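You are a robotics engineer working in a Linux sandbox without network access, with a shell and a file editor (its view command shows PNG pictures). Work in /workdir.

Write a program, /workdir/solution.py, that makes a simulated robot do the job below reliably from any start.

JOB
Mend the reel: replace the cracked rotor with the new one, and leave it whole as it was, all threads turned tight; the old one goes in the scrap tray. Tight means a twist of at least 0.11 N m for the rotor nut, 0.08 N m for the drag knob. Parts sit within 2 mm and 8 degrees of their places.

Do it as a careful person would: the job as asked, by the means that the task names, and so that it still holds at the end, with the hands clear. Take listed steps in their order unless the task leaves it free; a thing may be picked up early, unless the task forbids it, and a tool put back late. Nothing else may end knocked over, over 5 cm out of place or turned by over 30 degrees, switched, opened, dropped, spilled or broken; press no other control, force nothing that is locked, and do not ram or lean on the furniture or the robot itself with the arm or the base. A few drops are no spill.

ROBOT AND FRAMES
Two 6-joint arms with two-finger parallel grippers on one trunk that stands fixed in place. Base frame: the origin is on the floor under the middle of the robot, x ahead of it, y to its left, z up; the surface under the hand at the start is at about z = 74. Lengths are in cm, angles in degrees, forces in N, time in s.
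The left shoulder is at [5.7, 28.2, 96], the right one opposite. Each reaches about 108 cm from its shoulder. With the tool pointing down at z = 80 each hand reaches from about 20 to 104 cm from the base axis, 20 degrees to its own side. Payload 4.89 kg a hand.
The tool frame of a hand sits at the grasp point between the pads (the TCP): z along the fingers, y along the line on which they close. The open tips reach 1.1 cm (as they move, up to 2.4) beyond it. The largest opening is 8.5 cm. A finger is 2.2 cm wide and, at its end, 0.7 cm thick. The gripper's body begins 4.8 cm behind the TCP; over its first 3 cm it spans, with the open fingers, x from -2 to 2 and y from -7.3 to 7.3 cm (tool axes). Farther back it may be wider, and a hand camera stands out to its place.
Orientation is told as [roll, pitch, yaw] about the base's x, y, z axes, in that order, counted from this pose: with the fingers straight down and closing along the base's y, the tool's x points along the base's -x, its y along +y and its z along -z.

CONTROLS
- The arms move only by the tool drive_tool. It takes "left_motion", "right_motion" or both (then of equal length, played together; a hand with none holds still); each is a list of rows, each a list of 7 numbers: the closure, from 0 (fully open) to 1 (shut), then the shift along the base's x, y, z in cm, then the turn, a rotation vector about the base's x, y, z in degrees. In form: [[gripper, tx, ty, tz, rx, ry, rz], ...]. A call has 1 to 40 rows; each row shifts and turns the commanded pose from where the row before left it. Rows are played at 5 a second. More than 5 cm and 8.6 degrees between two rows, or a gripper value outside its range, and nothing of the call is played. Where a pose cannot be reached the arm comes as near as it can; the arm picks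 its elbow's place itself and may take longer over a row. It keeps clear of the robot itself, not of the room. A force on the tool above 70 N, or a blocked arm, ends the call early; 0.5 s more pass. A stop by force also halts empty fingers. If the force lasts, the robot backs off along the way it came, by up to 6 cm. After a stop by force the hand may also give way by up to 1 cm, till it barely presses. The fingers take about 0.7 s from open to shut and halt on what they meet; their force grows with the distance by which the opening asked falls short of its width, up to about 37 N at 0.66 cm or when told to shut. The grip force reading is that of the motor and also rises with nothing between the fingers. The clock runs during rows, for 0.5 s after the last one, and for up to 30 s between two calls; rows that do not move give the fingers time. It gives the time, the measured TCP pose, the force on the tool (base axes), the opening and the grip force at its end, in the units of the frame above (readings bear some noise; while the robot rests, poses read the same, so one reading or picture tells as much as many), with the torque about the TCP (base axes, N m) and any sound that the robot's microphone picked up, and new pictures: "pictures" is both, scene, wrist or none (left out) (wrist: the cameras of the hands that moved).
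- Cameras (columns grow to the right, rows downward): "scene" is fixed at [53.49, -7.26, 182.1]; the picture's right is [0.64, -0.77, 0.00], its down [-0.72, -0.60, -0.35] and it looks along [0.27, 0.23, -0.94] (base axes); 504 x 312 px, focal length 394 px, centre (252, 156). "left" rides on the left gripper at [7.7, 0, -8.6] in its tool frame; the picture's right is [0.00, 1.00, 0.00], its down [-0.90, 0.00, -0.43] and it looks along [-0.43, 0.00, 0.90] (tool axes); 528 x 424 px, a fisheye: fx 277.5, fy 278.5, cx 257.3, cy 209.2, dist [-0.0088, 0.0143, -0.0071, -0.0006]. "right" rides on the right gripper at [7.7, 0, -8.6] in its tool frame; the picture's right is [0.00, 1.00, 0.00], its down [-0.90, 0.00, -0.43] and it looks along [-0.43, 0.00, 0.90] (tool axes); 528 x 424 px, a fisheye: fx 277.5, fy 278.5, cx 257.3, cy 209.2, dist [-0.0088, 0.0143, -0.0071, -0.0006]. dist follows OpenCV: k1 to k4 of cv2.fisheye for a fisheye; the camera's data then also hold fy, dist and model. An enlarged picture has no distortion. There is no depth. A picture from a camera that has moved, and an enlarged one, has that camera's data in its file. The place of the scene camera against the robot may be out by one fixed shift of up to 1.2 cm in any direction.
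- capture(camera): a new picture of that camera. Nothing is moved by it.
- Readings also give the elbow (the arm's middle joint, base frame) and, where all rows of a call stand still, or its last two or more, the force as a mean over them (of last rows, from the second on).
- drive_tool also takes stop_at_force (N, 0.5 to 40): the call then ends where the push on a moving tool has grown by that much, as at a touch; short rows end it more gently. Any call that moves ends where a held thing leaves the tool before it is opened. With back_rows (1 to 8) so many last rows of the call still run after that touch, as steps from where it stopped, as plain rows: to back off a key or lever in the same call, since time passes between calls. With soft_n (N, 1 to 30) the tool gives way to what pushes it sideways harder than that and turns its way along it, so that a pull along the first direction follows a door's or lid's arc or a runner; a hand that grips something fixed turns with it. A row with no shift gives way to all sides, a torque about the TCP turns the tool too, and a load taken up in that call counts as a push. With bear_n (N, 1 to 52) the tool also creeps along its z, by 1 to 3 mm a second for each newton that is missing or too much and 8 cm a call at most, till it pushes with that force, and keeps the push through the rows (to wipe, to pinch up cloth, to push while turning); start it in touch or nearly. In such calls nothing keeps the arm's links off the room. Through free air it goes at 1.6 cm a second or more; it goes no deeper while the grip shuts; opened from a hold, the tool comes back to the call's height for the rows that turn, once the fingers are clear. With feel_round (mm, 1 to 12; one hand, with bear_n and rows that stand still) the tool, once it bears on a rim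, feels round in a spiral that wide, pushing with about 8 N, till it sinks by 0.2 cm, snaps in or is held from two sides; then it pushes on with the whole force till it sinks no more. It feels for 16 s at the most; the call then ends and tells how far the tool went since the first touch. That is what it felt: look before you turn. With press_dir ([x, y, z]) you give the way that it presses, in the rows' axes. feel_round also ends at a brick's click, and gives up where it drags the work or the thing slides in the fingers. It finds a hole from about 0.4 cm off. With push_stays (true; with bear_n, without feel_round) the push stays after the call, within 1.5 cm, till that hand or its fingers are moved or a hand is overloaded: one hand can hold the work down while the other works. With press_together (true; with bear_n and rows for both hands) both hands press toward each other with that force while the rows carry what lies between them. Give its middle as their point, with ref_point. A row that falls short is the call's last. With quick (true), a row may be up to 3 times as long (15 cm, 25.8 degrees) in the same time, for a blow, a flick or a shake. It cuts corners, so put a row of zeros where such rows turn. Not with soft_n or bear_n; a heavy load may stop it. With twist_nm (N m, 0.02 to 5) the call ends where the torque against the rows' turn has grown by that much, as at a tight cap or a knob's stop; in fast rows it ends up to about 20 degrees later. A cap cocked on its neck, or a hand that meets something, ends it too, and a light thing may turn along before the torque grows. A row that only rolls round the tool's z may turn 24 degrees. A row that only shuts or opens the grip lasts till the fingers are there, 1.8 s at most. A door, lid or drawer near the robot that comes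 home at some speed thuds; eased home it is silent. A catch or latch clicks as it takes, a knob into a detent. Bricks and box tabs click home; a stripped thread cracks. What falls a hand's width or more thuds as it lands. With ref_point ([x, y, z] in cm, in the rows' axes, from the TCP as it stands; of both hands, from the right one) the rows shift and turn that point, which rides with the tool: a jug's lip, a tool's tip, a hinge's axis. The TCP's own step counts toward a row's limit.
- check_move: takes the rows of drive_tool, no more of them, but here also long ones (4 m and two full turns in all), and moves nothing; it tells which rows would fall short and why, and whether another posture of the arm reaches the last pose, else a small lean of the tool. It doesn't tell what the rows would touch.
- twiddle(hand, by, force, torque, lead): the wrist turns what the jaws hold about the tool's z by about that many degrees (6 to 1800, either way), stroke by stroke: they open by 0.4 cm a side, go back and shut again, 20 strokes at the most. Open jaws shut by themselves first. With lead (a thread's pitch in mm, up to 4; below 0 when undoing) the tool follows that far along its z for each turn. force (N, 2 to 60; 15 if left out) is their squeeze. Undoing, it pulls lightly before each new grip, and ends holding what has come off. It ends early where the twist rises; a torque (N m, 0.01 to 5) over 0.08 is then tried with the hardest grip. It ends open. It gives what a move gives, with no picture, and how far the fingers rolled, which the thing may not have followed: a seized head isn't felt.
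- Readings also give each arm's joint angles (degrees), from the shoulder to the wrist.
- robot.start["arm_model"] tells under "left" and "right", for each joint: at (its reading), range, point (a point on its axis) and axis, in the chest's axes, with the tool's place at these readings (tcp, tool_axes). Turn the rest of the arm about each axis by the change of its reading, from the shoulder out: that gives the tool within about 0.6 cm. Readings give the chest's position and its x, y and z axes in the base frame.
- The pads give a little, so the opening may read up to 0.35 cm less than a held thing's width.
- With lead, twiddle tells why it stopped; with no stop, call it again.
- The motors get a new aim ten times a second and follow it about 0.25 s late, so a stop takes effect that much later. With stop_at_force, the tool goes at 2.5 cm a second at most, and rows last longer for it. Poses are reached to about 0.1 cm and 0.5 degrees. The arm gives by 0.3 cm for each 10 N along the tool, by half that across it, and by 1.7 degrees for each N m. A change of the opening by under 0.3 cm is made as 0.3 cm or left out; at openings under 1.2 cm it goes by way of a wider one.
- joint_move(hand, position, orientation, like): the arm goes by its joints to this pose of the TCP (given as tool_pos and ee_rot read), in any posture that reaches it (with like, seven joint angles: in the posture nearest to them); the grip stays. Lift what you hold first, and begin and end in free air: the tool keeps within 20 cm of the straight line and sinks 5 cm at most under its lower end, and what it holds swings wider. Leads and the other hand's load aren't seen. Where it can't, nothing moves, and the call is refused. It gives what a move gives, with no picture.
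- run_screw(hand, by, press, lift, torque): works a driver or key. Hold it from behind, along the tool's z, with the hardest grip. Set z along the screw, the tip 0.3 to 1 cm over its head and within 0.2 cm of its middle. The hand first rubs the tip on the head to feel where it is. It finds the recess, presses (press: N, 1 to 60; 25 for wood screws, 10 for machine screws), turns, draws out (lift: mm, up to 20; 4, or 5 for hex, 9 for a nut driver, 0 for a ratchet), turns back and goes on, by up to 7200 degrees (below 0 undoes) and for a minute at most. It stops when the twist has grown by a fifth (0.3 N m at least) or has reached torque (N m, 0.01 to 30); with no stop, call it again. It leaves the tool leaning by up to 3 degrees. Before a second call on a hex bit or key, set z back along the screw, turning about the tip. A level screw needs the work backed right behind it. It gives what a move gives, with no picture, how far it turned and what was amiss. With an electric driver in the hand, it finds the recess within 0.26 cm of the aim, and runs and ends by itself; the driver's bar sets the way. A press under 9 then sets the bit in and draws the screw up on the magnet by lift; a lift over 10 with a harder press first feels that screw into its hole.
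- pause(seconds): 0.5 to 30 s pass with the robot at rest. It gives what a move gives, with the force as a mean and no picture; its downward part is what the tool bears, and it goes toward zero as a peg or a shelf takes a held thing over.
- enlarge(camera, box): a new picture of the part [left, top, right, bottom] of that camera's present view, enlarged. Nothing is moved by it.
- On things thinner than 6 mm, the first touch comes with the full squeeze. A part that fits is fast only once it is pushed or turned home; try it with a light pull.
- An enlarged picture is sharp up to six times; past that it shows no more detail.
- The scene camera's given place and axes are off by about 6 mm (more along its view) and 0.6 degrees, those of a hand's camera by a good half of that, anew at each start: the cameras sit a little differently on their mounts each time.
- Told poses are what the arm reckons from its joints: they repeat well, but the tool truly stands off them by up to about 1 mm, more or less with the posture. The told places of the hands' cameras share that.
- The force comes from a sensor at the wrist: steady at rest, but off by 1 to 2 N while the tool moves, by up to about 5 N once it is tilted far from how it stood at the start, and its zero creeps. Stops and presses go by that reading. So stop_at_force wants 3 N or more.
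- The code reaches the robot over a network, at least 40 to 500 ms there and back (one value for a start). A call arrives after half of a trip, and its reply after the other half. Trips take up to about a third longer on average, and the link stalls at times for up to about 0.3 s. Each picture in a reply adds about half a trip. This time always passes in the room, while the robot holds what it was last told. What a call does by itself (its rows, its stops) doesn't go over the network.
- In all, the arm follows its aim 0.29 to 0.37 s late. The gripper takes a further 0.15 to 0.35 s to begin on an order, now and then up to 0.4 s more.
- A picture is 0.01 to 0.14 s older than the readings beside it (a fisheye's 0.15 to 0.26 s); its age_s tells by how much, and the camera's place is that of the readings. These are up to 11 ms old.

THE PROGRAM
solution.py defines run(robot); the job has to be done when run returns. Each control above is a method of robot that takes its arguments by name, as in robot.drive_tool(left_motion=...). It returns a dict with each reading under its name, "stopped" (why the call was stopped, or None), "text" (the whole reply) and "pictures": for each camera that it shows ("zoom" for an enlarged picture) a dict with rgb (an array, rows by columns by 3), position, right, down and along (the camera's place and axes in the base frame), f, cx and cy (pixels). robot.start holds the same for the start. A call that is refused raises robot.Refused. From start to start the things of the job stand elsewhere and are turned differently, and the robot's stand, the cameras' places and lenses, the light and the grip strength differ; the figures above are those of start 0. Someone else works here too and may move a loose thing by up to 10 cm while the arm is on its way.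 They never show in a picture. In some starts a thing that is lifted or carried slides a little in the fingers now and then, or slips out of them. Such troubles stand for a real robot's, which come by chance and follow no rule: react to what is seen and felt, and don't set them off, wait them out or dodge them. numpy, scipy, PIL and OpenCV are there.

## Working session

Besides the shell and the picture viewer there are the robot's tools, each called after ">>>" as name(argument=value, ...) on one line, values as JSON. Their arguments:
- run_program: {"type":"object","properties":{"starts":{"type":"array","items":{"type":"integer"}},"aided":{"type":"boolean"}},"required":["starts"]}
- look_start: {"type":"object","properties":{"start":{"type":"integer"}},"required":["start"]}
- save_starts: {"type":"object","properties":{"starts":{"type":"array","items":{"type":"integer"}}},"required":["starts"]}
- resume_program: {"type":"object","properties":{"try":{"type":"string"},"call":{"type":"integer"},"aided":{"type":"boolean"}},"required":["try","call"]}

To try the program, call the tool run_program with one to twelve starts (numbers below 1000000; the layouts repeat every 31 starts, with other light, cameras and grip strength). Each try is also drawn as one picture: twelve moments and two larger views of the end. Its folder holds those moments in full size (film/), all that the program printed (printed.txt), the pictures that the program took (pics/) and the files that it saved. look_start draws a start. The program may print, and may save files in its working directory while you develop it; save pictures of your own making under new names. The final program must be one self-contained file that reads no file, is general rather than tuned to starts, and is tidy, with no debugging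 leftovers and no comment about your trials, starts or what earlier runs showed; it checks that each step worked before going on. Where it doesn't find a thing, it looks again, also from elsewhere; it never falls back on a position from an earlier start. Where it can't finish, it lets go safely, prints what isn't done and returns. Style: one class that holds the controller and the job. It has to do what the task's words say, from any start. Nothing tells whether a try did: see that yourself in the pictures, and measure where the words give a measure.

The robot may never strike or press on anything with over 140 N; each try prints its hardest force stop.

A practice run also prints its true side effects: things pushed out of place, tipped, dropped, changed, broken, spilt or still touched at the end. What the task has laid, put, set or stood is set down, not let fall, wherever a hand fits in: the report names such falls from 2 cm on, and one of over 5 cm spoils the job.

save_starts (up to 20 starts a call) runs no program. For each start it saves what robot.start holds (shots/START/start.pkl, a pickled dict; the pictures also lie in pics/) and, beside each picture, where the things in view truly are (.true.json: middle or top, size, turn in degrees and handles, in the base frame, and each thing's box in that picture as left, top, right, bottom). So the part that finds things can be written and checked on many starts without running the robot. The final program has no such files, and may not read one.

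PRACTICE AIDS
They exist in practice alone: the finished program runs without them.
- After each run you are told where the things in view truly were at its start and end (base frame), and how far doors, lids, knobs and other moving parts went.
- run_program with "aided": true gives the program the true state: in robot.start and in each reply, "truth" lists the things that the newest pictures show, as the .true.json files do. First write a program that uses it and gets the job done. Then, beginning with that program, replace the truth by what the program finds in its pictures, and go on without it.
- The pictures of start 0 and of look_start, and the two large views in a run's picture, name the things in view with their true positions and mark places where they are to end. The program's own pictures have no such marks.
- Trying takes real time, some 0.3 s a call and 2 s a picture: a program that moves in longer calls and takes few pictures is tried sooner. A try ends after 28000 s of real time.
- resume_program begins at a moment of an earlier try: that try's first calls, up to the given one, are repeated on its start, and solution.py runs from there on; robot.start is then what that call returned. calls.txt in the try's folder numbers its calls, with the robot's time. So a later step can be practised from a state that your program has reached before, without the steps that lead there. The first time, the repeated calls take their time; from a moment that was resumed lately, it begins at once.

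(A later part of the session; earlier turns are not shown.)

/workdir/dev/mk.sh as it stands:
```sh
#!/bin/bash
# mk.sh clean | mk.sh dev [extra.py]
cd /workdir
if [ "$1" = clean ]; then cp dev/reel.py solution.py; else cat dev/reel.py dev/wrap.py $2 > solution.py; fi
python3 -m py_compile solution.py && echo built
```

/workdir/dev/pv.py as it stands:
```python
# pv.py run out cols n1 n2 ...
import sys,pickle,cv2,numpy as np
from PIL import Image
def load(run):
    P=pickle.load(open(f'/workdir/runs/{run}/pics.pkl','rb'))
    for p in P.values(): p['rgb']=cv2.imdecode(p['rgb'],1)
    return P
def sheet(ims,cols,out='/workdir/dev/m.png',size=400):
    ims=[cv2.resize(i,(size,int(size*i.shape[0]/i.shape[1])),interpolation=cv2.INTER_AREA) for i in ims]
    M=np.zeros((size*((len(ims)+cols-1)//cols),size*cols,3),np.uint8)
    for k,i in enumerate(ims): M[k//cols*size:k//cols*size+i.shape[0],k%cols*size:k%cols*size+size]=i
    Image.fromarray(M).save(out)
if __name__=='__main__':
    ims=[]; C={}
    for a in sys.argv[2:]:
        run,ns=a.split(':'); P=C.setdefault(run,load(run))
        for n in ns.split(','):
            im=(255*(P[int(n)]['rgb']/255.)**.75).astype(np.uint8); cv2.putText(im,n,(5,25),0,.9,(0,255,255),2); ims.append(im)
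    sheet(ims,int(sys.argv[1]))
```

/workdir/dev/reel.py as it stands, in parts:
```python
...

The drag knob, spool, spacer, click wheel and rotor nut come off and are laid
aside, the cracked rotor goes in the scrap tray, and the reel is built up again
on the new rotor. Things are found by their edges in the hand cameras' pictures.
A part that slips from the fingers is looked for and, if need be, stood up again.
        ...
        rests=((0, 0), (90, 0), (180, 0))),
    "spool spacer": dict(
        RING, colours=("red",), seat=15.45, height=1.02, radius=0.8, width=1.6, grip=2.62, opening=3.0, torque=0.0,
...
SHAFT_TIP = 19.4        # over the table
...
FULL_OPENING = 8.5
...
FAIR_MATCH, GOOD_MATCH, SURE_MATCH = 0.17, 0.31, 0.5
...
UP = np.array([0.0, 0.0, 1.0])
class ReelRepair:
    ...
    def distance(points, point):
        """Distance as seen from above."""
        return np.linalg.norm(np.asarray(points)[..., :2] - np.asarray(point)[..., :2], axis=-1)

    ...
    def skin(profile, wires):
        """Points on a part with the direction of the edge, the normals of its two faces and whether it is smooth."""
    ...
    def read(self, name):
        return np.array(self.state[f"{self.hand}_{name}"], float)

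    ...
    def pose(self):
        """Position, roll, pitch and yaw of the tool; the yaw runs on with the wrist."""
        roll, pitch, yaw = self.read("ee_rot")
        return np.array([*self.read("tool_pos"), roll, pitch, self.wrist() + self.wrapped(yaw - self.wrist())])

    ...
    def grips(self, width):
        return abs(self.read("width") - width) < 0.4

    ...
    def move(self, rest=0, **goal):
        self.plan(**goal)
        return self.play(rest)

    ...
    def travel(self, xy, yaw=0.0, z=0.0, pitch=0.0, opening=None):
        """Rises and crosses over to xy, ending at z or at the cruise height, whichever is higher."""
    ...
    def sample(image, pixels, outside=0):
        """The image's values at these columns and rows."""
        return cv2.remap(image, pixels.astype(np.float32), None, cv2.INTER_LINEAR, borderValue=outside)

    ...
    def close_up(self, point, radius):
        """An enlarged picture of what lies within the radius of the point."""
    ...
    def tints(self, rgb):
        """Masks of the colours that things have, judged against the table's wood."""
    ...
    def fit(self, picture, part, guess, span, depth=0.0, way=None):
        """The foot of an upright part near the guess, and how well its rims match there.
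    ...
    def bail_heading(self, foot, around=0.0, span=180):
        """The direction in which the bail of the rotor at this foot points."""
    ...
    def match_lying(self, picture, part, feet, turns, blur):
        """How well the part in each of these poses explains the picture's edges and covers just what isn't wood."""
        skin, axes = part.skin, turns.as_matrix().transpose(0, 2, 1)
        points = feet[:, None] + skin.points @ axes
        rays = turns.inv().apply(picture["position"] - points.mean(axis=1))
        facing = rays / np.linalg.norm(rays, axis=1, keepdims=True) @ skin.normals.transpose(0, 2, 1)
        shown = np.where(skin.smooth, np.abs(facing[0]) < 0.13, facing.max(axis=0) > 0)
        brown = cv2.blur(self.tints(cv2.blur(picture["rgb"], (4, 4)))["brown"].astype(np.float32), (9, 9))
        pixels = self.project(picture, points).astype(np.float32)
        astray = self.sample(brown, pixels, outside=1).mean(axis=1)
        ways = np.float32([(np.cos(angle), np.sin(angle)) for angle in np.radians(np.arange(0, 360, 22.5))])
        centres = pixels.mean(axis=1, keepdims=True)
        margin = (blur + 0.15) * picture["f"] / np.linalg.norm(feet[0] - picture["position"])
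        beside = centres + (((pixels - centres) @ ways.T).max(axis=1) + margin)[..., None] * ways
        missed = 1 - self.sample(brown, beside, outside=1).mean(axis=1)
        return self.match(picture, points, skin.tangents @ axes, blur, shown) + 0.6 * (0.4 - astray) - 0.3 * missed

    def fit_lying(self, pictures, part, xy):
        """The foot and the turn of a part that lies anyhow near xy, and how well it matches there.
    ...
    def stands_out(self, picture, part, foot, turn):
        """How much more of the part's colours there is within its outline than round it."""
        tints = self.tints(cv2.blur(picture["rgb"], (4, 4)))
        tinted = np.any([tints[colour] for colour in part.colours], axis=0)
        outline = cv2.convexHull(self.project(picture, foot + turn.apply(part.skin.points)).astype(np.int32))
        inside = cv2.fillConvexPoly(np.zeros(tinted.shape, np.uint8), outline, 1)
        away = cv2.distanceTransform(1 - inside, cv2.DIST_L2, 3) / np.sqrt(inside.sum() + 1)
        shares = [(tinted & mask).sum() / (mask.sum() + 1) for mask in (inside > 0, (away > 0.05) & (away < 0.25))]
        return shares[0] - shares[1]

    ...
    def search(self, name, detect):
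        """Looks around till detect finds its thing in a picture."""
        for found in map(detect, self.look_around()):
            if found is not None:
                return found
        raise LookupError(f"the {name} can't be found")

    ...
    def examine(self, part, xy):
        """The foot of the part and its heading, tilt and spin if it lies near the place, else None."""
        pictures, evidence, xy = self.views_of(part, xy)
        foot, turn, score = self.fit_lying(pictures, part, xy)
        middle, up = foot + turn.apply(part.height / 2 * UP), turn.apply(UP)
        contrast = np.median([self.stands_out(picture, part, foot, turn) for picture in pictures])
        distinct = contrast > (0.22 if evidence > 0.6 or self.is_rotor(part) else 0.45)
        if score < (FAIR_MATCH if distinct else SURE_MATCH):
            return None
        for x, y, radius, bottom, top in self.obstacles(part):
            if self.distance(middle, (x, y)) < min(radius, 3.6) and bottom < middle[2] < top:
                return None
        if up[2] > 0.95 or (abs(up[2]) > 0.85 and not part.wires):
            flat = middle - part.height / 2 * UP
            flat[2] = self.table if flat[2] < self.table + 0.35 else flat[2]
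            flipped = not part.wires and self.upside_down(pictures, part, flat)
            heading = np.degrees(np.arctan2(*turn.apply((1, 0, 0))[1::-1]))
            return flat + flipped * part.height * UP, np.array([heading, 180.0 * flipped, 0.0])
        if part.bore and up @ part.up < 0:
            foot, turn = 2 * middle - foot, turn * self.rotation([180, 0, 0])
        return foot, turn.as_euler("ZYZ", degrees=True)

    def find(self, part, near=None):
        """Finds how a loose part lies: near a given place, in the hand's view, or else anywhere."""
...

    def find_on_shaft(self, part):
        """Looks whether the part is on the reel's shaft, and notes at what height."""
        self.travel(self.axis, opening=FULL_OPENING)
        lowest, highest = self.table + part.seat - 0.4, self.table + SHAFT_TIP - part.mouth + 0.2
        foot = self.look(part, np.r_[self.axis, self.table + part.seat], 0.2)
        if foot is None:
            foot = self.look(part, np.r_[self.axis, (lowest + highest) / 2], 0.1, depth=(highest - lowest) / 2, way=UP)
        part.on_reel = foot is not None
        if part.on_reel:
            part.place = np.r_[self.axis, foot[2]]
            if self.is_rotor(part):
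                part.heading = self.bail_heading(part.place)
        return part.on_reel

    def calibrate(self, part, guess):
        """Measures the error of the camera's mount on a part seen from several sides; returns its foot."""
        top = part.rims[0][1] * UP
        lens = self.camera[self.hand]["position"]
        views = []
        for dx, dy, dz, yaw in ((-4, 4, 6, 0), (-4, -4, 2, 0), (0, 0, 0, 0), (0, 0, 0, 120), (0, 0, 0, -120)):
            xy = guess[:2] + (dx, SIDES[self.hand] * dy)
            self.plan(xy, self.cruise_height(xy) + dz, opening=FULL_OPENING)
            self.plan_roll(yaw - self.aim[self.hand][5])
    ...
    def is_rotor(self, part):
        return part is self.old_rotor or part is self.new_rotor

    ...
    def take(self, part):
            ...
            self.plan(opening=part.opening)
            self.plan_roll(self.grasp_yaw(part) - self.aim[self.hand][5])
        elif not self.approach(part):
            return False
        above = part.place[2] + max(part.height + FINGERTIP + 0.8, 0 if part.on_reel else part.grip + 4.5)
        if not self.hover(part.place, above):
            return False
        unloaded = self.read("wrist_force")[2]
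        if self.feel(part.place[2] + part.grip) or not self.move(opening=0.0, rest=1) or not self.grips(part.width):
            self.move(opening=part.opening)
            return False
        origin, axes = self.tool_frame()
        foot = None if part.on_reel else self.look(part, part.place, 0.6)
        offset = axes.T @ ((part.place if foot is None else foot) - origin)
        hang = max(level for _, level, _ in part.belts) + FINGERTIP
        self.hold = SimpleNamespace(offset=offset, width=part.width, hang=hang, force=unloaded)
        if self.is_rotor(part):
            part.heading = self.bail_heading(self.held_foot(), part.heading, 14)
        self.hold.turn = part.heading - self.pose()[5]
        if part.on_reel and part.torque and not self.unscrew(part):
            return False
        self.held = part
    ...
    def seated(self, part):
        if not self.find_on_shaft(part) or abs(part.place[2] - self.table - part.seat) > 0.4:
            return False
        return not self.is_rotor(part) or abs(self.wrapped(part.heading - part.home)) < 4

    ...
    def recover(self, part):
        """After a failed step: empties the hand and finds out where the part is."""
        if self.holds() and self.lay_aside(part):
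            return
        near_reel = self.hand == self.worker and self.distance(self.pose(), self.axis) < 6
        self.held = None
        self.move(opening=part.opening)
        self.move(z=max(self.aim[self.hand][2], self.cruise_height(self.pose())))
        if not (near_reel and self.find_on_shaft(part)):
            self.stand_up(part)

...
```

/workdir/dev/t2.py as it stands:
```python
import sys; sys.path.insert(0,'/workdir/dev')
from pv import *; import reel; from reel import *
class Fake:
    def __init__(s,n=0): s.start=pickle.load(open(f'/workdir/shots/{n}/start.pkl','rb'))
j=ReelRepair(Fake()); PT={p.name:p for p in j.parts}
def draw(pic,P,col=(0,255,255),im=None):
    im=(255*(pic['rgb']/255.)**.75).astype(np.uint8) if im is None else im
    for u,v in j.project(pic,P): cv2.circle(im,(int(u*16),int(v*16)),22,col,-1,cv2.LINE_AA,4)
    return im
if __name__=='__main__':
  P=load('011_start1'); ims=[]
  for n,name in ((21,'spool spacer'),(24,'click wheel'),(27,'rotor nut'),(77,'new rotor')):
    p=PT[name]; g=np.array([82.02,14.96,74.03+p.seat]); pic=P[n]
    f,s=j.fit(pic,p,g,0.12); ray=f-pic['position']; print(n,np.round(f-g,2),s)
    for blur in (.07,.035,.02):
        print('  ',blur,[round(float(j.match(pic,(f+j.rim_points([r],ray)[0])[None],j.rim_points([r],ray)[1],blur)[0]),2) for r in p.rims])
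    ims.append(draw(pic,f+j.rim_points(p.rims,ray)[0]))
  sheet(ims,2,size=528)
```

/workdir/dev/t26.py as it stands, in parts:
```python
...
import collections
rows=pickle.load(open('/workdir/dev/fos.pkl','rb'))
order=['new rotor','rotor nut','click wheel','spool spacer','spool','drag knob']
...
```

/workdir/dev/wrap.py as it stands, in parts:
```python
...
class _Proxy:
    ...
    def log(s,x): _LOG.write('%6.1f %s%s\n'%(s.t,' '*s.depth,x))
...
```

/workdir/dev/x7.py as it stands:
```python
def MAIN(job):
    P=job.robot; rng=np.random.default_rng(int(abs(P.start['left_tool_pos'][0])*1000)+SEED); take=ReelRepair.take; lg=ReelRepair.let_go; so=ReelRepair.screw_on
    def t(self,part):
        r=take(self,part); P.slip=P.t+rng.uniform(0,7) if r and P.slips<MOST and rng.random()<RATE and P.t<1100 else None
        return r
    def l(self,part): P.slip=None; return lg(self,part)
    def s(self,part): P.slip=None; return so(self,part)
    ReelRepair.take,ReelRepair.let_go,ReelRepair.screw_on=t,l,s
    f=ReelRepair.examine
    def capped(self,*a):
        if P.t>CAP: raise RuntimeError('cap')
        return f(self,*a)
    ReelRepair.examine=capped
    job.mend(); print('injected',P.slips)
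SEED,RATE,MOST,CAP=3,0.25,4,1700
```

View /workdir/dev/m.png

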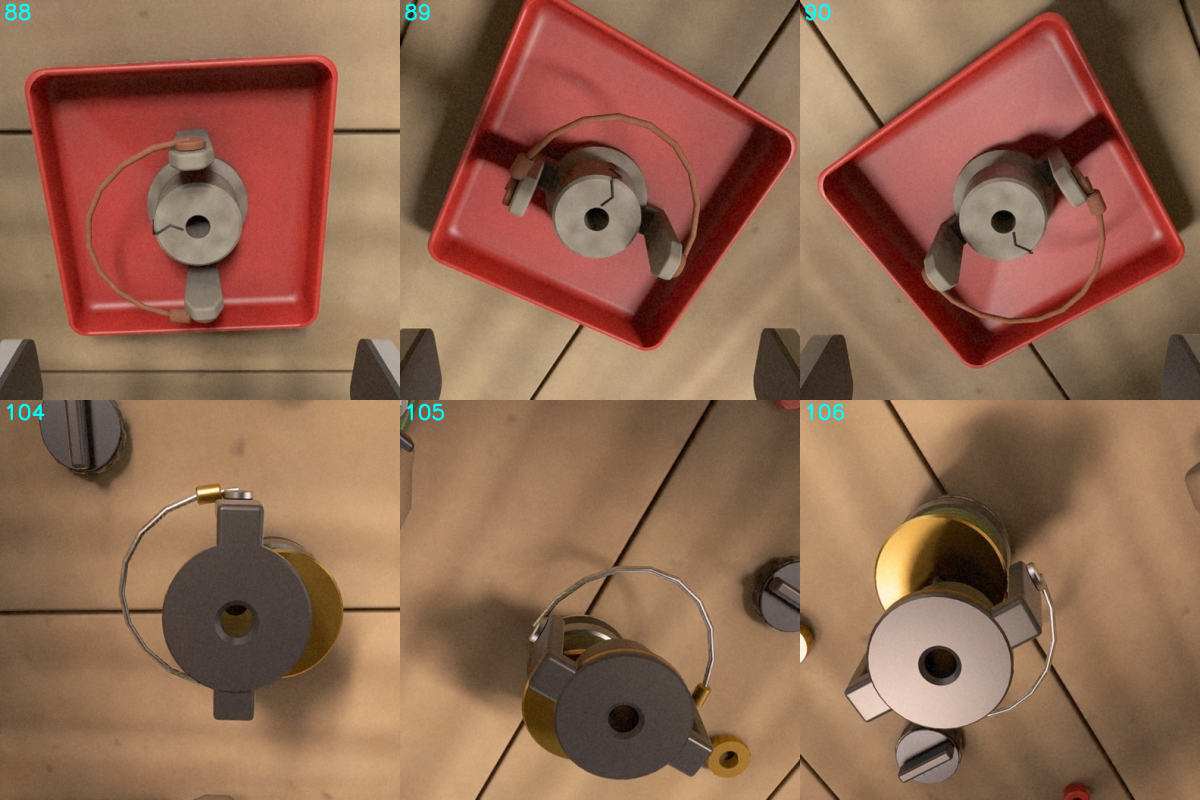

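```bash
cd /workdir; cp dev/reel.py dev/bak/reel_026.py; python3 - <<'EOF'
p='/workdir/dev/reel.py'; s=open(p).read()
a=s.index("    def find_on_shaft(self, part):"); b=s.index("    def calibrate(self, part, guess):")
s=s[:a]+'''    def find_on_shaft(self, part):
        """Looks whether the part is on the reel's shaft, at its seat or higher, and notes where.

        Its outer rim has to match by itself, as the shaft's own edges resemble a bore.
        """
        self.travel(self.axis, opening=FULL_OPENING)
        radius, height, _ = part.rims[0]
        feet = [np.r_[self.axis, self.table + level]
                for level in np.arange(part.seat, SHAFT_TIP - part.mouth + 0.2, 0.4)]
        picture = self.close_up(np.mean(feet, axis=0) + height * UP, 1.3 * radius + 0.1 * len(feet))
        part.on_reel = False
        for guess in feet:
            foot, score = self.fit(picture, part, guess, 0.2)
            outer = self.fit(picture, SimpleNamespace(rims=part.rims[:1]), foot, 0.0)[1]
            if score > GOOD_MATCH and outer > FAIR_MATCH and self.distance(foot, guess) < 0.2:
                part.place, part.on_reel = guess, True
                if self.is_rotor(part):
                    part.heading = self.bail_heading(guess)
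                break
        return part.on_reel

'''+s[b:]
s=s.replace('''        if not self.find_on_shaft(part) or abs(part.place[2] - self.table - part.seat) > 0.4:''','''        if not self.find_on_shaft(part) or part.place[2] > self.table + part.seat + 0.2:''')
s=s.replace('''or not self.grips(part.width):
            self.move(opening=part.opening)
            return False
''','''or not self.grips(part.width):
            if self.read("width") < part.width / 2:
                part.place = None
            self.move(opening=part.opening)
            return False
''')
s=s.replace('''        near_reel = self.hand == self.worker and self.distance(self.pose(), self.axis) < 6
''','''        near_reel = part.place is not None and self.hand == self.worker and self.distance(self.pose(), self.axis) < 6
''')
s=s.replace('''        distinct = contrast > (0.22 if evidence > 0.6 or self.is_rotor(part) else 0.45)
''','''        rims = up[2] > 0.95 and np.median([self.fit(picture, part, foot, 0.3)[1] for picture in pictures])
        distinct = rims > SURE_MATCH or contrast > (0.22 if evidence > 0.6 or self.is_rotor(part) else 0.45)
''')
open(p,'w').write(s)
EOF
cat > dev/t27.py <<'EOF'
# new find_on_shaft on stored pictures
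import sys,pickle,re,glob; sys.path.insert(0,'/workdir/dev')
from t2 import *
from pv import load as ld
import collections
from multiprocessing import Pool
rows=pickle.load(open('/workdir/dev/fos.pkl','rb'))
order=['new rotor','rotor nut','click wheel','spool spacer','spool','drag knob']
byrun=collections.defaultdict(list)
for n,R in rows.items():
    for r in R: byrun[r[0]].append((n,r))
j.travel=lambda *a,**k:True; j.bail_heading=lambda *a:0
def one(run):
    cv2.setNumThreads(1); out=[]
    try: P=ld(run)
    except Exception: return out
    for n,r in byrun[run]:
        if n not in order or r[2]!=0: continue
        on=r[6] and np.hypot(*(np.array(r[6][:2])-r[3][:2]))<0.6
        if not on: continue
        p=P[r[7]]; j.axis=np.array(r[3][:2]); j.table=r[3][2]-PT[n].seat; j.close_up=lambda *a:p
        k=order.index(n); dz=round(r[6][2]-74-PT[n].seat,1)
        for nm,lab in ((n,f'on{dz:+.1f}'),)+(((order[k+1],'off'),) if k<5 else ()):
            part=PT[nm]; ok=j.find_on_shaft(part)
            out.append((nm,lab,round(part.place[2]-j.table-part.seat,1) if ok else None,run))
    return out
if __name__=='__main__':
    C=collections.Counter(); ex={}
    with Pool(4) as pool:
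        for o in pool.imap_unordered(one,[r for r in sorted(byrun) if r.startswith(('020','022','024','025','026'))]):
            for x in o: C[x[:3]]+=1; ex[x[:3]]=x[3]
    for k in sorted(C,key=str): print(k,C[k],ex[k])
EOF
nproc; time python3 dev/t27.py
```

```text
2
Still running in the background as job /tmp/bash_jobs.1000/d0a8148ecefa (pid 11739).
```

```bash
ps aux | grep t27 | head; cat /tmp/bash_jobs.1000/d0a8148ecefa/stdout; free -g
```

```text
agent    11973  0.0  0.0   4320  2668 ?        S    04:44   0:00 grep t27
2
               total        used        free      shared  buff/cache   available
Mem:               3           0           3           0           0           3
Swap:              0           0           0
```

```bash
kill -- -$(cat /tmp/bash_jobs.1000/d0a8148ecefa/pid); cd /workdir; sed -i 's/    with Pool(4) as pool:/    if 1:/; s/pool.imap_unordered(one/map(one/; s/cv2.setNumThreads(1); //' dev/t27.py; time timeout 560 python3 dev/t27.py
```

```text
real	9m20.023s
user	7m52.052s
sys	1m26.753s
```

```bash
cd /workdir; sed -i "s/r.startswith(('020','022','024','025','026'))/r.startswith(('020','026','022_start156'))/" dev/t27.py; time timeout 570 python3 dev/t27.py
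```

```text
('click wheel', 'off', None) 26 026_start265
('click wheel', 'on+0.0', np.float64(0.0)) 19 026_start262
('click wheel', 'on+0.1', np.float64(0.0)) 1 026_start265
('drag knob', 'off', None) 22 026_start265
('drag knob', 'on+0.0', np.float64(0.0)) 19 026_start265
('new rotor', 'on+0.0', np.float64(0.0)) 29 026_start265
('rotor nut', 'off', None) 29 026_start265
('rotor nut', 'on+0.0', np.float64(0.0)) 20 026_start265
('rotor nut', 'on+0.6', np.float64(0.4)) 6 022_start156
('spool spacer', 'off', None) 20 026_start265
('spool spacer', 'on+0.1', np.float64(0.0)) 5 026_start265
('spool spacer', 'on-0.0', np.float64(0.0)) 18 026_start262
('spool', 'off', None) 23 026_start265
('spool', 'on-0.0', np.float64(-0.0)) 22 026_start265
real	4m34.882s
user	3m47.198s
sys	0m40.798s
```

```bash
cd /workdir; sed -i 's/^SEED,RATE,MOST,CAP=.*/SEED,RATE,MOST,CAP=4,0.25,4,1900/' dev/x7.py; dev/mk.sh dev dev/x7.py; awk 'length>120' dev/reel.py
```

```text
built
```

>>> run_program(starts=[282,284,286,288,291,292,293,294,295,296,297,298], aided=true)

```text
start 282: the program ran to its end; ended at 1336 s after 661 calls; force stops 0; side effects: none; picture: runs/027_start282/film.png
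truly, at the start (base frame, cm): rotor middle [85.1, 26.4, 77.1], turned 82.0 degrees; spool middle [82.0, -5.0, 89.2], turned -90.0 degrees; drag knob middle [82.0, -5.0, 93.7], turned -90.0 degrees; cracked rotor middle [80.7, -5.0, 86.3], turned -90.0 degrees; scrap top [83.1, -25.9, 74.4], turned -114.0 degrees
truly, at the end (base frame, cm): rotor middle [80.8, -5.0, 86.3], turned -92.0 degrees; spool middle [82.0, -5.0, 89.2], turned -90.0 degrees; drag knob middle [82.0, -5.0, 93.7], turned 178.0 degrees; cracked rotor middle [81.4, -24.1, 77.5], turned 24.0 degrees; scrap top [83.1, -25.9, 74.4], turned -114.0 degrees
Not done: put the cracked rotor in the tray; the cracked rotor can't be found.
The reel is mended.
injected 4
sim time 1335.7 calls 661

start 284: the program ran to its end; ended at 944 s after 508 calls; force stops 0; side effects: none; picture: runs/027_start284/film.png
truly, at the start (base frame, cm): rotor middle [86.2, 30.5, 77.1], turned -24.0 degrees; spool middle [82.0, -5.0, 89.2], turned -90.0 degrees; drag knob middle [82.0, -5.0, 93.7], turned -90.0 degrees; cracked rotor middle [80.7, -5.0, 86.3], turned -90.0 degrees; scrap top [64.0, -24.7, 74.4], turned -114.0 degrees; scrap tray middle [64.0, -24.7, 75.5], turned -114.0 degrees
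truly, at the end (base frame, cm): rotor middle [80.8, -5.0, 86.3], turned -89.0 degrees; click wheel middle [82.0, -5.0, 89.0], turned -90.0 degrees; spool middle [82.0, -5.0, 89.2], turned -90.0 degrees; drag knob middle [82.0, -5.0, 93.7], turned -177.0 degrees; cracked rotor middle [63.8, -25.1, 77.5], turned 2.0 degrees; scrap top [64.0, -24.8, 74.4], turned -114.0 degrees; scrap tray middle [64.0, -24.8, 75.5], turned -114.0 degrees
The reel is mended.
injected 3
sim time 944.0 calls 508

start 286: the program ran to its end; ended at 991 s after 463 calls; force stops 0; side effects: none; picture: runs/027_start286/film.png
truly, at the start (base frame, cm): rotor middle [77.4, 12.7, 77.1], turned -19.0 degrees; spool middle [82.0, -5.0, 89.2], turned -90.0 degrees; drag knob middle [82.0, -5.0, 93.7], turned -90.0 degrees; cracked rotor middle [80.7, -5.0, 86.3], turned -90.0 degrees; scrap top [66.4, -26.7, 74.4], turned -56.0 degrees
truly, at the end (base frame, cm): rotor middle [80.7, -5.1, 86.3], turned -90.0 degrees; click wheel middle [82.0, -5.0, 89.0], turned -90.0 degrees; spool spacer middle [82.0, -5.1, 89.9], turned -77.0 degrees; spool middle [82.0, -5.1, 89.2], turned -80.0 degrees; rotor nut middle [82.0, -5.0, 87.7], turned 170.0 degrees; drag knob middle [82.0, -5.0, 93.7], turned -175.0 degrees; cracked rotor middle [66.4, -26.7, 77.5], turned 0.0 degrees; scrap top [66.4, -26.7, 74.4], turned -56.0 degrees; scrap tray middle [66.4, -26.7, 75.5], turned -56.0 degrees
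The reel is mended.
injected 2
sim time 990.4 calls 463

start 288: the program ran to its end; ended at 873 s after 436 calls; force stops 0; side effects: none; picture: runs/027_start288/film.png
truly, at the start (base frame, cm): rotor middle [69.5, 34.8, 77.1], turned -35.0 degrees; spool middle [82.0, 10.0, 89.2], turned -90.0 degrees; drag knob middle [82.0, 10.0, 93.7], turned -90.0 degrees; cracked rotor middle [80.7, 10.0, 86.3], turned -90.0 degrees; scrap top [75.1, -18.0, 74.4], turned -103.0 degrees
truly, at the end (base frame, cm): rotor middle [80.8, 10.0, 86.3], turned -90.0 degrees; spool middle [82.0, 9.9, 89.2], turned -90.0 degrees; drag knob middle [82.0, 10.0, 93.7], turned -177.0 degrees; cracked rotor middle [75.1, -17.9, 77.5], turned -1.0 degrees; scrap top [75.1, -18.0, 74.4], turned -103.0 degrees
The reel is mended.
injected 2
sim time 872.6 calls 436

start 291: the program ran to its end; ended at 1041 s after 539 calls; force stops 0; side effects: none; picture: runs/027_start291/film.png
truly, at the start (base frame, cm): rotor middle [71.3, 0.8, 77.1], turned 110.0 degrees; spool middle [82.0, 5.0, 89.2], turned -90.0 degrees; drag knob middle [82.0, 5.0, 93.7], turned -90.0 degrees; cracked rotor middle [80.7, 5.0, 86.3], turned -90.0 degrees; scrap top [73.0, -21.4, 74.4], turned -125.0 degrees
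truly, at the end (base frame, cm): rotor middle [80.7, 4.9, 86.3], turned -90.0 degrees; spool middle [82.0, 5.0, 89.2], turned -90.0 degrees; drag knob middle [82.0, 5.0, 93.7], turned -175.0 degrees; cracked rotor middle [73.2, -21.6, 77.5], turned -178.0 degrees; scrap top [73.0, -21.4, 74.4], turned -125.0 degrees
The reel is mended.
injected 3
sim time 1041.2 calls 539

start 292: the program ran to its end; ended at 940 s after 483 calls; force stops 0; side effects: none; picture: runs/027_start292/film.png
truly, at the start (base frame, cm): rotor middle [79.6, 26.1, 77.1], turned -8.0 degrees; spool middle [82.0, 15.0, 89.2], turned -90.0 degrees; drag knob middle [82.0, 15.0, 93.7], turned -90.0 degrees; cracked rotor middle [80.7, 15.0, 86.3], turned -90.0 degrees; scrap top [85.4, -18.1, 74.4], turned -87.0 degrees
truly, at the end (base frame, cm): rotor middle [80.7, 14.9, 86.3], turned -89.0 degrees; spool middle [82.0, 15.0, 89.2], turned -90.0 degrees; drag knob middle [82.0, 15.0, 93.7], turned -178.0 degrees; cracked rotor middle [85.0, -18.2, 77.5], turned 2.0 degrees; scrap top [85.4, -18.1, 74.4], turned -87.0 degrees
The reel is mended.
injected 4
sim time 939.5 calls 483

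start 293: the program ran to its end; ended at 1341 s after 574 calls; force stops 0; side effects: none; picture: runs/027_start293/film.png
truly, at the start (base frame, cm): rotor middle [80.8, 17.2, 77.1], turned -148.0 degrees; spool middle [82.0, -5.0, 89.2], turned -90.0 degrees; drag knob middle [82.0, -5.0, 93.7], turned -90.0 degrees; cracked rotor middle [80.7, -5.0, 86.3], turned -90.0 degrees; scrap top [75.1, -35.7, 74.4], turned -76.0 degrees; scrap tray middle [75.1, -35.7, 75.5], turned -76.0 degrees
truly, at the end (base frame, cm): rotor middle [80.8, -5.1, 86.3], turned -88.0 degrees; click wheel middle [82.0, -5.0, 89.0], turned 60.0 degrees; spool spacer middle [82.0, -5.0, 89.9], turned -74.0 degrees; spool middle [82.0, -5.0, 89.2], turned 47.0 degrees; rotor nut middle [82.0, -5.0, 87.7], turned 166.0 degrees; drag knob middle [82.0, -5.0, 93.7], turned -65.0 degrees; cracked rotor middle [75.3, -35.7, 77.5], turned 0.0 degrees; scrap top [75.1, -35.7, 74.4], turned -76.0 degrees
The reel is mended.
injected 4
sim time 1341.3 calls 574

start 294: the program ran to its end; ended at 901 s after 430 calls; force stops 0; side effects: none; picture: runs/027_start294/film.png
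truly, at the start (base frame, cm): rotor middle [81.1, 32.7, 77.1], turned -46.0 degrees; spool middle [82.0, 5.0, 89.2], turned -90.0 degrees; drag knob middle [82.0, 5.0, 93.7], turned -90.0 degrees; cracked rotor middle [80.7, 5.0, 86.3], turned -90.0 degrees; scrap top [72.2, -15.8, 74.4], turned -123.0 degrees; scrap tray middle [72.2, -15.8, 75.5], turned -123.0 degrees
truly, at the end (base frame, cm): rotor middle [80.8, 5.1, 86.3], turned -92.0 degrees; spool middle [82.0, 5.0, 89.2], turned -83.0 degrees; drag knob middle [82.0, 5.0, 93.7], turned -169.0 degrees; cracked rotor middle [73.0, -16.4, 77.5], turned 0.0 degrees; scrap top [72.8, -16.4, 74.4], turned -125.0 degrees
The reel is mended.
injected 1
sim time 901.1 calls 430

start 295: the program ran to its end; ended at 885 s after 464 calls; force stops 0; side effects: none; picture: runs/027_start295/film.png
truly, at the start (base frame, cm): rotor middle [76.6, 23.1, 77.1], turned -87.0 degrees; spool middle [82.0, 5.0, 89.2], turned -90.0 degrees; drag knob middle [82.0, 5.0, 93.7], turned -90.0 degrees; cracked rotor middle [80.7, 5.0, 86.3], turned -90.0 degrees; scrap top [85.4, -24.1, 74.4], turned -71.0 degrees
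truly, at the end (base frame, cm): rotor middle [80.7, 5.1, 86.3], turned -92.0 degrees; spool middle [82.0, 4.9, 89.2], turned -90.0 degrees; drag knob middle [82.0, 5.0, 93.7], turned -50.0 degrees; cracked rotor middle [85.6, -24.2, 77.5], turned 0.0 degrees; scrap top [85.4, -24.1, 74.4], turned -71.0 degrees
The reel is mended.
injected 4
sim time 884.5 calls 464

start 296: the program ran to its end; ended at 952 s after 418 calls; force stops 0; side effects: none; picture: runs/027_start296/film.png
truly, at the start (base frame, cm): rotor middle [77.0, 31.6, 77.1], turned -142.0 degrees; spool middle [82.0, 5.0, 89.2], turned -90.0 degrees; drag knob middle [82.0, 5.0, 93.7], turned -90.0 degrees; cracked rotor middle [80.7, 5.0, 86.3], turned -90.0 degrees; scrap top [73.3, -25.1, 74.4], turned -76.0 degrees
truly, at the end (base frame, cm): rotor middle [80.7, 4.9, 86.3], turned -89.0 degrees; spool middle [82.0, 4.9, 89.2], turned -164.0 degrees; drag knob middle [82.0, 5.0, 93.7], turned 128.0 degrees; cracked rotor middle [73.3, -25.3, 77.5], turned 0.0 degrees; scrap top [73.3, -25.1, 74.4], turned -76.0 degrees
The reel is mended.
injected 1
sim time 952.0 calls 418

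start 297: the program ran to its end; ended at 986 s after 504 calls; force stops 0; side effects: none; picture: runs/027_start297/film.png
truly, at the start (base frame, cm): rotor middle [85.9, 21.8, 77.1], turned -82.0 degrees; spool middle [82.0, 10.0, 89.2], turned -90.0 degrees; drag knob middle [82.0, 10.0, 93.7], turned -90.0 degrees; cracked rotor middle [80.7, 10.0, 86.3], turned -90.0 degrees; scrap top [75.0, -14.8, 74.4], turned -87.0 degrees
truly, at the end (base frame, cm): rotor middle [80.7, 10.0, 86.3], turned -88.0 degrees; spool middle [82.0, 10.0, 89.2], turned -90.0 degrees; drag knob middle [82.0, 10.0, 93.7], turned -171.0 degrees; cracked rotor middle [74.8, -14.9, 77.5], turned 0.0 degrees; scrap top [75.0, -14.7, 74.4], turned -87.0 degrees
The reel is mended.
injected 4
sim time 986.0 calls 504

start 298: the program ran to its end; ended at 914 s after 478 calls; force stops 0; side effects: none; picture: runs/027_start298/film.png
truly, at the start (base frame, cm): rotor middle [84.0, 19.2, 77.1], turned -98.0 degrees; spool middle [82.0, 5.0, 89.2], turned -90.0 degrees; drag knob middle [82.0, 5.0, 93.7], turned -90.0 degrees; cracked rotor middle [80.7, 5.0, 86.3], turned -90.0 degrees; scrap top [71.8, -18.3, 74.4], turned -117.0 degrees
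truly, at the end (base frame, cm): rotor middle [80.8, 4.9, 86.3], turned -90.0 degrees; spool middle [82.0, 5.0, 89.2], turned -90.0 degrees; drag knob middle [82.0, 5.0, 93.7], turned -176.0 degrees; cracked rotor middle [71.8, -18.5, 77.5], turned 2.0 degrees; scrap top [71.8, -18.3, 74.4], turned -117.0 degrees
The reel is mended.
injected 4
sim time 913.8 calls 478
```

```bash
cd /workdir; grep -E "INJECT|> (scrap|recover|stand_up|find|examine|transfer|in_tray) |< (examine|in_tray|scrap|set_down)|fit_lying|stands_out|suspects|pic[0-9]+$" runs/027_start282/log.txt | sed -E 's/ +/ /g; s/, /,/g' | cut -c1-170 | awk '/> scrap/{f=1} f' | head -75
```

```text
 333.5 > scrap (cracked rotor) 
 337.4 #136 capture pic27
 339.2 #138 capture pic28
 340.7 INJECT cracked rotor row 0/17
 343.5 < set_down -> False 
 343.5 < scrap -> False 
 343.5 > recover (cracked rotor) 
 345.7 > stand_up (cracked rotor) 
 345.7 > find (cracked rotor,None) 
 347.0 #144 capture pic29
 347.0 #145 enlarge [232,93,320,181] pic30
 347.0 < suspects (pic,cracked rotor) -> ((0.91,[80.75,-22.75]),(0.13,[81.0,-8.25]),(0.13,[95.25,16.75])) cpu0.1
 347.0 > examine (cracked rotor,[80.82,-22.82,73.88]) 
 348.8 #147 capture pic31
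 348.8 < suspects (pic,cracked rotor) -> ((0.92,[80.75,-22.75]),(0.13,[87.75,-7.75]),(0.13,[80.25,-8.25])) cpu0.1
 350.9 #149 enlarge [175,77,347,249] pic32
 353.3 #151 enlarge [174,77,346,249] pic33
 356.8 #153 enlarge [173,76,346,248] pic34
 356.8 < fit_lying ((pic,pic,pic),cracked rotor,[80.75,-22.75]) -> ([83.2,-18.39,77.07],tilt108,0.31) cpu8.3
 356.8 < stands_out (pic,cracked rotor,[83.2,-18.39,77.07],tilt108) -> 0.29 cpu0.0
 356.8 < stands_out (pic,cracked rotor,[83.2,-18.39,77.07],tilt108) -> 0.17 cpu0.0
 356.8 < stands_out (pic,cracked rotor,[83.2,-18.39,77.07],tilt108) -> 0.21 cpu0.0
 356.8 < examine -> None TRUE [81.4,-24.1,77.5] tilt0 yaw24.0 at356.8
 368.5 #155 capture pic35
 368.5 #156 enlarge [227,114,315,202] pic36
 368.5 < suspects (pic,cracked rotor) -> ((0.80,[80.75,-22.75]),(0.14,[99.25,-4.0]),(0.12,[58.5,6.75])) cpu0.1
 371.4 #158 capture pic37
 371.4 #159 enlarge [93,142,181,230] pic38
 371.4 < suspects (pic,cracked rotor) -> ((0.57,[81.0,-23.25]),(0.25,[94.5,16.5]),(0.16,[95.75,6.5])) cpu0.1
 375.1 #161 capture pic39
 375.1 #162 enlarge [302,202,390,290] pic40
 375.1 < suspects (pic,cracked rotor) -> ((0.39,[80.0,-22.75])) cpu0.1
 378.3 #164 capture pic41
 378.3 #165 enlarge [312,136,400,224] pic42
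 378.3 #166 enlarge [308,130,396,218] pic43
 378.3 #167 enlarge [308,130,396,218] pic44
 378.3 < suspects (pic,cracked rotor) -> ((0.15,[59.25,6.0])) cpu0.1
 385.1 #170 capture pic45
 385.1 #171 enlarge [0,130,88,218] pic46
 385.1 < suspects (pic,cracked rotor) -> ((0.17,[81.0,-24.25]),(0.16,[58.5,3.75]),(0.14,[83.0,26.25])) cpu0.1
 387.9 #173 capture pic47
 387.9 #174 enlarge [70,148,158,236] pic48
 387.9 < suspects (pic,cracked rotor) -> ((0.53,[81.25,-23.5]),(0.50,[94.75,21.25]),(0.21,[95.0,13.75])) cpu0.1
 391.7 #176 capture pic49
 391.7 #177 enlarge [0,183,88,271] pic50
 391.7 #178 enlarge [151,202,239,290] pic51
 391.7 #179 enlarge [13,79,101,167] pic52
 391.7 < suspects (pic,cracked rotor) -> () cpu0.1
 395.4 #181 capture pic53
 395.4 #182 enlarge [180,135,268,223] pic54
 395.4 #183 enlarge [440,147,528,235] pic55
 395.4 #184 enlarge [440,154,528,242] pic56
 395.4 < suspects (pic,cracked rotor) -> ((0.16,[60.0,4.75])) cpu0.1
 395.4 > examine (cracked rotor,[94.75,21.25]) 
 399.8 #186 capture pic57
 399.8 < suspects (pic,cracked rotor) -> ((0.14,[88.0,-1.75]),(0.13,[83.75,26.5]),(0.13,[80.75,-0.75])) cpu0.1
 401.9 #188 enlarge [147,159,332,343] pic58
 404.3 #190 enlarge [80,15,296,231] pic59
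 407.8 #192 enlarge [236,51,443,259] pic60
 407.8 < fit_lying ((pic,pic,pic),cracked rotor,[94.75,21.25]) -> ([94.94,21.81,76.78],tilt85,0.18) cpu8.5
 407.8 < stands_out (pic,cracked rotor,[94.94,21.81,76.78],tilt85) -> 0.08 cpu0.0
 407.8 < stands_out (pic,cracked rotor,[94.94,21.81,76.78],tilt85) -> -0.04 cpu0.0
 407.8 < stands_out (pic,cracked rotor,[94.94,21.81,76.78],tilt85) -> -0.09 cpu0.0
 407.8 < examine -> None TRUE [81.4,-24.1,77.5] tilt0 yaw24.0 at407.8
 407.8 > examine (cracked rotor,[94.5,16.5]) 
 418.9 #194 capture pic61
 418.9 < suspects (pic,cracked rotor) -> ((0.14,[88.25,-2.0]),(0.13,[83.75,26.75]),(0.13,[80.75,-1.5])) cpu0.1
 421.0 #196 enlarge [144,157,329,342] pic62
 423.4 #198 enlarge [83,11,300,228] pic63
 426.9 #200 enlarge [237,56,444,262] pic64
 426.9 < fit_lying ((pic,pic,pic),cracked rotor,[94.5,16.5]) -> ([99.26,10.97,79.03],tilt98,0.09) cpu7.7
 426.9 < stands_out (pic,cracked rotor,[99.26,10.97,79.03],tilt98) -> -0.18 cpu0.0
 426.9 < stands_out (pic,cracked rotor,[99.26,10.97,79.03],tilt98) -> -0.15 cpu0.0
 426.9 < stands_out (pic,cracked rotor,[99.26,10.97,79.03],tilt98) -> -0.15 cpu0.0
 426.9 < examine -> None TRUE [81.4,-24.1,77.5] tilt0 yaw24.0 at426.9
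```

```bash
cd /workdir; cat > dev/t28.py <<'EOF'
import sys; sys.path.insert(0,'/workdir/dev')
from t2 import *
P=load('027_start282'); part=PT['cracked rotor']; j.table=73.88; j.axis=np.array([82.,-5])
w=P[31]; j.wood=np.median(w['rgb'][:200,100:430].reshape(-1,3),axis=0)
pics=[P[k] for k in (32,33,34)]
true=np.array([80.85,-22.9,74.3]); T=Rotation.from_euler('z',24-90,degrees=True)
print([round(float(j.match_lying(p,part,true[None],Rotation.concatenate([T]),0.04)[0]),2) for p in pics],[round(j.stands_out(p,part,true,T),2) for p in pics],[j.fit(p,part,true,0.3) for p in pics])
f,t,s=j.fit_lying(pics,part,np.array([80.75,-22.75])); print(f,t.as_euler('ZYZ',degrees=True),s)
ims=[draw(p,f+t.apply(part.skin.points)) for p in pics]+[draw(p,true+T.apply(part.skin.points),(0,255,0)) for p in pics]
sheet(ims,3)
EOF
python3 dev/t28.py
```

```text
[0.16, 0.28, 0.16] [np.float64(0.37), np.float64(0.3), np.float64(0.27)] [(array([ 80.76, -22.88,  74.3 ]), np.float64(0.6942652688940534)), (array([ 80.77, -22.86,  74.3 ]), np.float64(0.7092521098865893)), (array([ 80.76, -22.8 ,  74.3 ]), np.float64(0.692820760997298))]
[ 83.19727621 -18.38383968  77.06099611] [-113.40338698  107.45499281 -171.72591533] 0.3014762034475196
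```

View /workdir/dev/m.png

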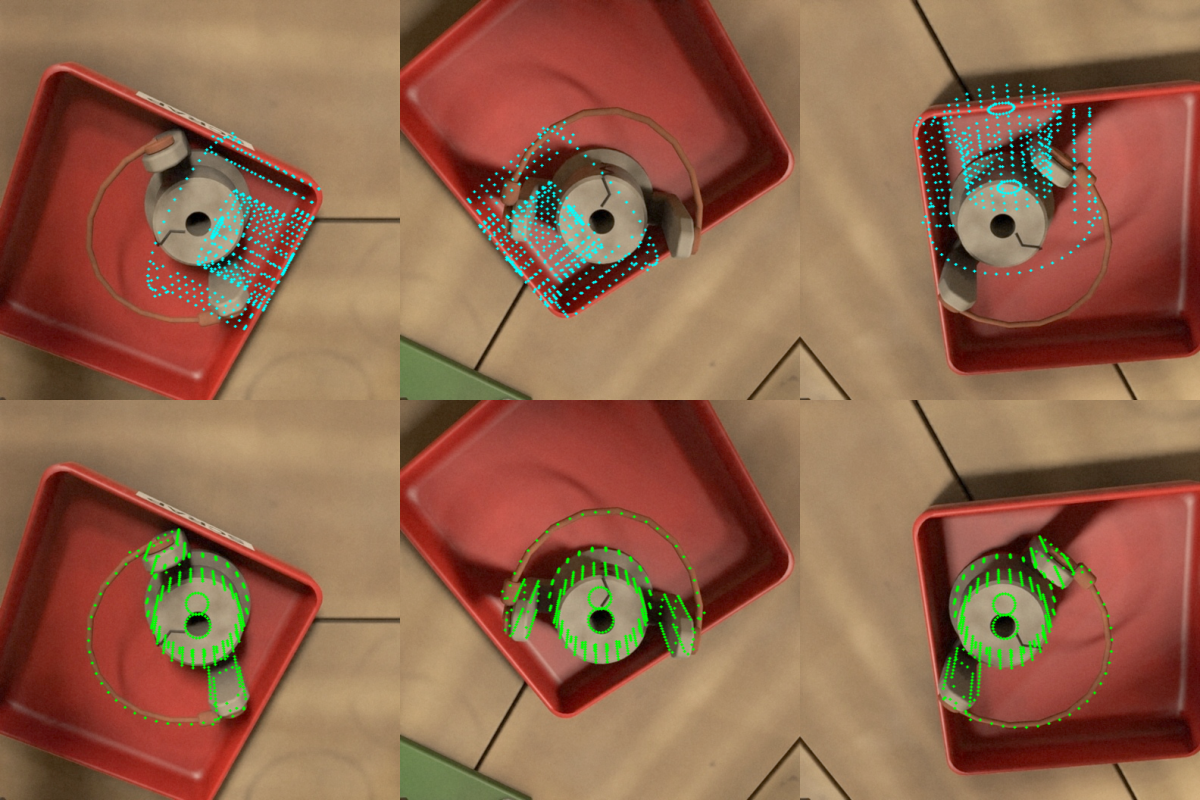

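```bash
cd /workdir; python3 - <<'EOF'
p='/workdir/dev/reel.py'; s=open(p).read()
s=s.replace('''"""How well the part in each of these poses explains the picture's edges and covers just what isn't wood."""''','''"""How well the part in each of these poses explains the picture's edges and stands out from table and tray."""''')
s=s.replace('''        brown = cv2.blur(self.tints(cv2.blur(picture["rgb"], (4, 4)))["brown"].astype(np.float32), (9, 9))
''','''        tints = self.tints(cv2.blur(picture["rgb"], (4, 4)))
        ground = cv2.blur((tints["brown"] | tints["red"] & ("red" not in part.colours)).astype(np.float32), (9, 9))
''')
s=s.replace("self.sample(brown, pixels, outside=1)","self.sample(ground, pixels, outside=1)").replace("self.sample(brown, beside, outside=1)","self.sample(ground, beside, outside=1)")
open(p,'w').write(s)
EOF
awk 'length>120' dev/reel.py
cat > dev/t29.py <<'EOF'
# re-run examine's fit on all stored examines near the tray (or of the cracked rotor)
import sys,re,glob; sys.path.insert(0,'/workdir/dev')
from t2 import *
for f in sorted(glob.glob('/workdir/runs/02[4-7]_start*/log.txt')):
    L=open(f).read().split('\n'); run=f.split('/')[-2]; P=None; pics=[]
    m=[l for l in L if '< survey' in l]
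    if not m: continue
    m=re.search(r'table ([0-9.]+) axis (\[.*?\]) tray (\[.*?\])',m[0]); j.table=float(m.group(1)); j.axis=np.array(eval(m.group(2))); tray=eval(m.group(3))
    for l in L:
        if 'capture' in l: wide=int(l.split('pic')[-1])
        if 'enlarge' in l: pics.append(int(l.split('pic')[-1]))
        if '< fit_lying' in l: fl=re.search(r'\),([a-z ]+),(\[.*?\])\).*-> \((.*)\)',l); ps=pics[-3:]
        if '< examine' in l and (np.hypot(*(np.array(eval(fl.group(2)))-tray[:2]))<12):
            P=P or load(run); part=PT[fl.group(1)]; w=P[wide]; j.wood=np.median(w['rgb'][:200,100:430].reshape(-1,3),axis=0)
            V=[P[k] for k in ps]; ft,t,s=j.fit_lying(V,part,np.array(eval(fl.group(2))))
            c=np.median([j.stands_out(p,part,ft,t) for p in V])
            print(run,l.split()[0],part.name,'old',fl.group(3),'None' if '-> None' in l else 'ok','| new',(ft+t.apply(part.height/2*UP)).round(1),'tilt%.0f s%.2f c%.2f'%(np.degrees(np.arccos(t.apply(UP)[2])),s,c),'|',l[l.find('TRUE'):][:45],flush=True)
EOF
timeout 560 python3 dev/t29.py
```

```text
026_start250 502.1 cracked rotor old [75.4, -14.02, 74.17],tilt3,0.20 ok | new [ 75.4 -14.2  77.5] tilt2 s0.40 c0.33 | TRUE [75.3, -15.5, 77.5] tilt0 yaw-1.0 at502.
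026_start251 951.6 new rotor old [83.08, -18.31, 77.18],tilt107,0.24 None | new [ 83.  -24.7  77.6] tilt2 s0.42 c0.04 | TRUE [64.6, 2.6, 81.1] tilt180 yaw178.0 at951
026_start255 402.9 cracked rotor old [66.52, -25.78, 74.31],tilt2,0.20 ok | new [ 66.6 -25.9  77.6] tilt2 s0.42 c0.34 | TRUE [66.9, -27.2, 77.5] tilt0 yaw12.0 at402.
026_start261 532.0 cracked rotor old [85.12, -22.24, 77.38],tilt76,0.18 None | new [ 85.5 -28.2  76.3] tilt100 s-0.14 c0.01 | TRUE [71.8, -11.1, 77.1] tilt0 yaw9.0 at532.0
026_start261 613.5 cracked rotor old [85.63, -17.65, 74.43],tilt2,0.22 None | new [ 85.6 -17.6  77.6] tilt2 s0.40 c0.08 | TRUE [85.7, -18.8, 77.5] tilt0 yaw5.0 at613.5
026_start261 786.0 cracked rotor old [84.97, -23.14, 77.85],tilt79,0.18 None | new [ 78.9 -27.9  76.3] tilt104 s-0.23 c0.02 | TRUE [85.7, -18.8, 77.5] tilt0 yaw5.0 at786.0
027_start282 356.8 cracked rotor old [83.2, -18.39, 77.07],tilt108,0.31 None | new [ 80.7 -22.9  77.3] tilt2 s0.41 c0.30 | TRUE [81.4, -24.1, 77.5] tilt0 yaw24.0 at356.
027_start284 347.9 cracked rotor old [63.59, -24.26, 74.34],tilt2,0.18 ok | new [ 63.6 -24.4  77.5] tilt3 s0.35 c0.31 | TRUE [64.3, -25.4, 77.5] tilt0 yaw34.0 at347.
027_start288 483.6 cracked rotor old [75.24, -16.62, 74.25],tilt3,0.21 ok | new [ 75.3 -16.5  77.5] tilt2 s0.40 c0.30 | TRUE [75.3, -17.7, 77.5] tilt0 yaw-1.0 at483.
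027_start292 429.8 cracked rotor old [85.47, -16.34, 74.24],tilt3,0.21 ok | new [ 85.5 -16.1  77.4] tilt2 s0.38 c0.17 | TRUE [85.6, -17.4, 77.5] tilt0 yaw0.0 at429.8
027_start292 476.0 cracked rotor old [85.08, -16.59, 74.16],tilt2,0.19 ok | new [ 85.1 -16.4  77.5] tilt3 s0.37 c0.25 | TRUE [85.3, -17.7, 77.5] tilt0 yaw4.0 at476.0
027_start297 394.3 cracked rotor old [74.7, -13.29, 74.38],tilt3,0.22 ok | new [ 74.8 -13.1  77.5] tilt1 s0.40 c0.31 | TRUE [74.8, -14.6, 77.5] tilt0 yaw3.0 at394.3
027_start297 440.1 cracked rotor old [74.86, -13.02, 74.31],tilt2,0.21 ok | new [ 74.8 -12.9  77.6] tilt2 s0.41 c0.31 | TRUE [74.7, -14.3, 77.5] tilt0 yaw-4.0 at440.
```

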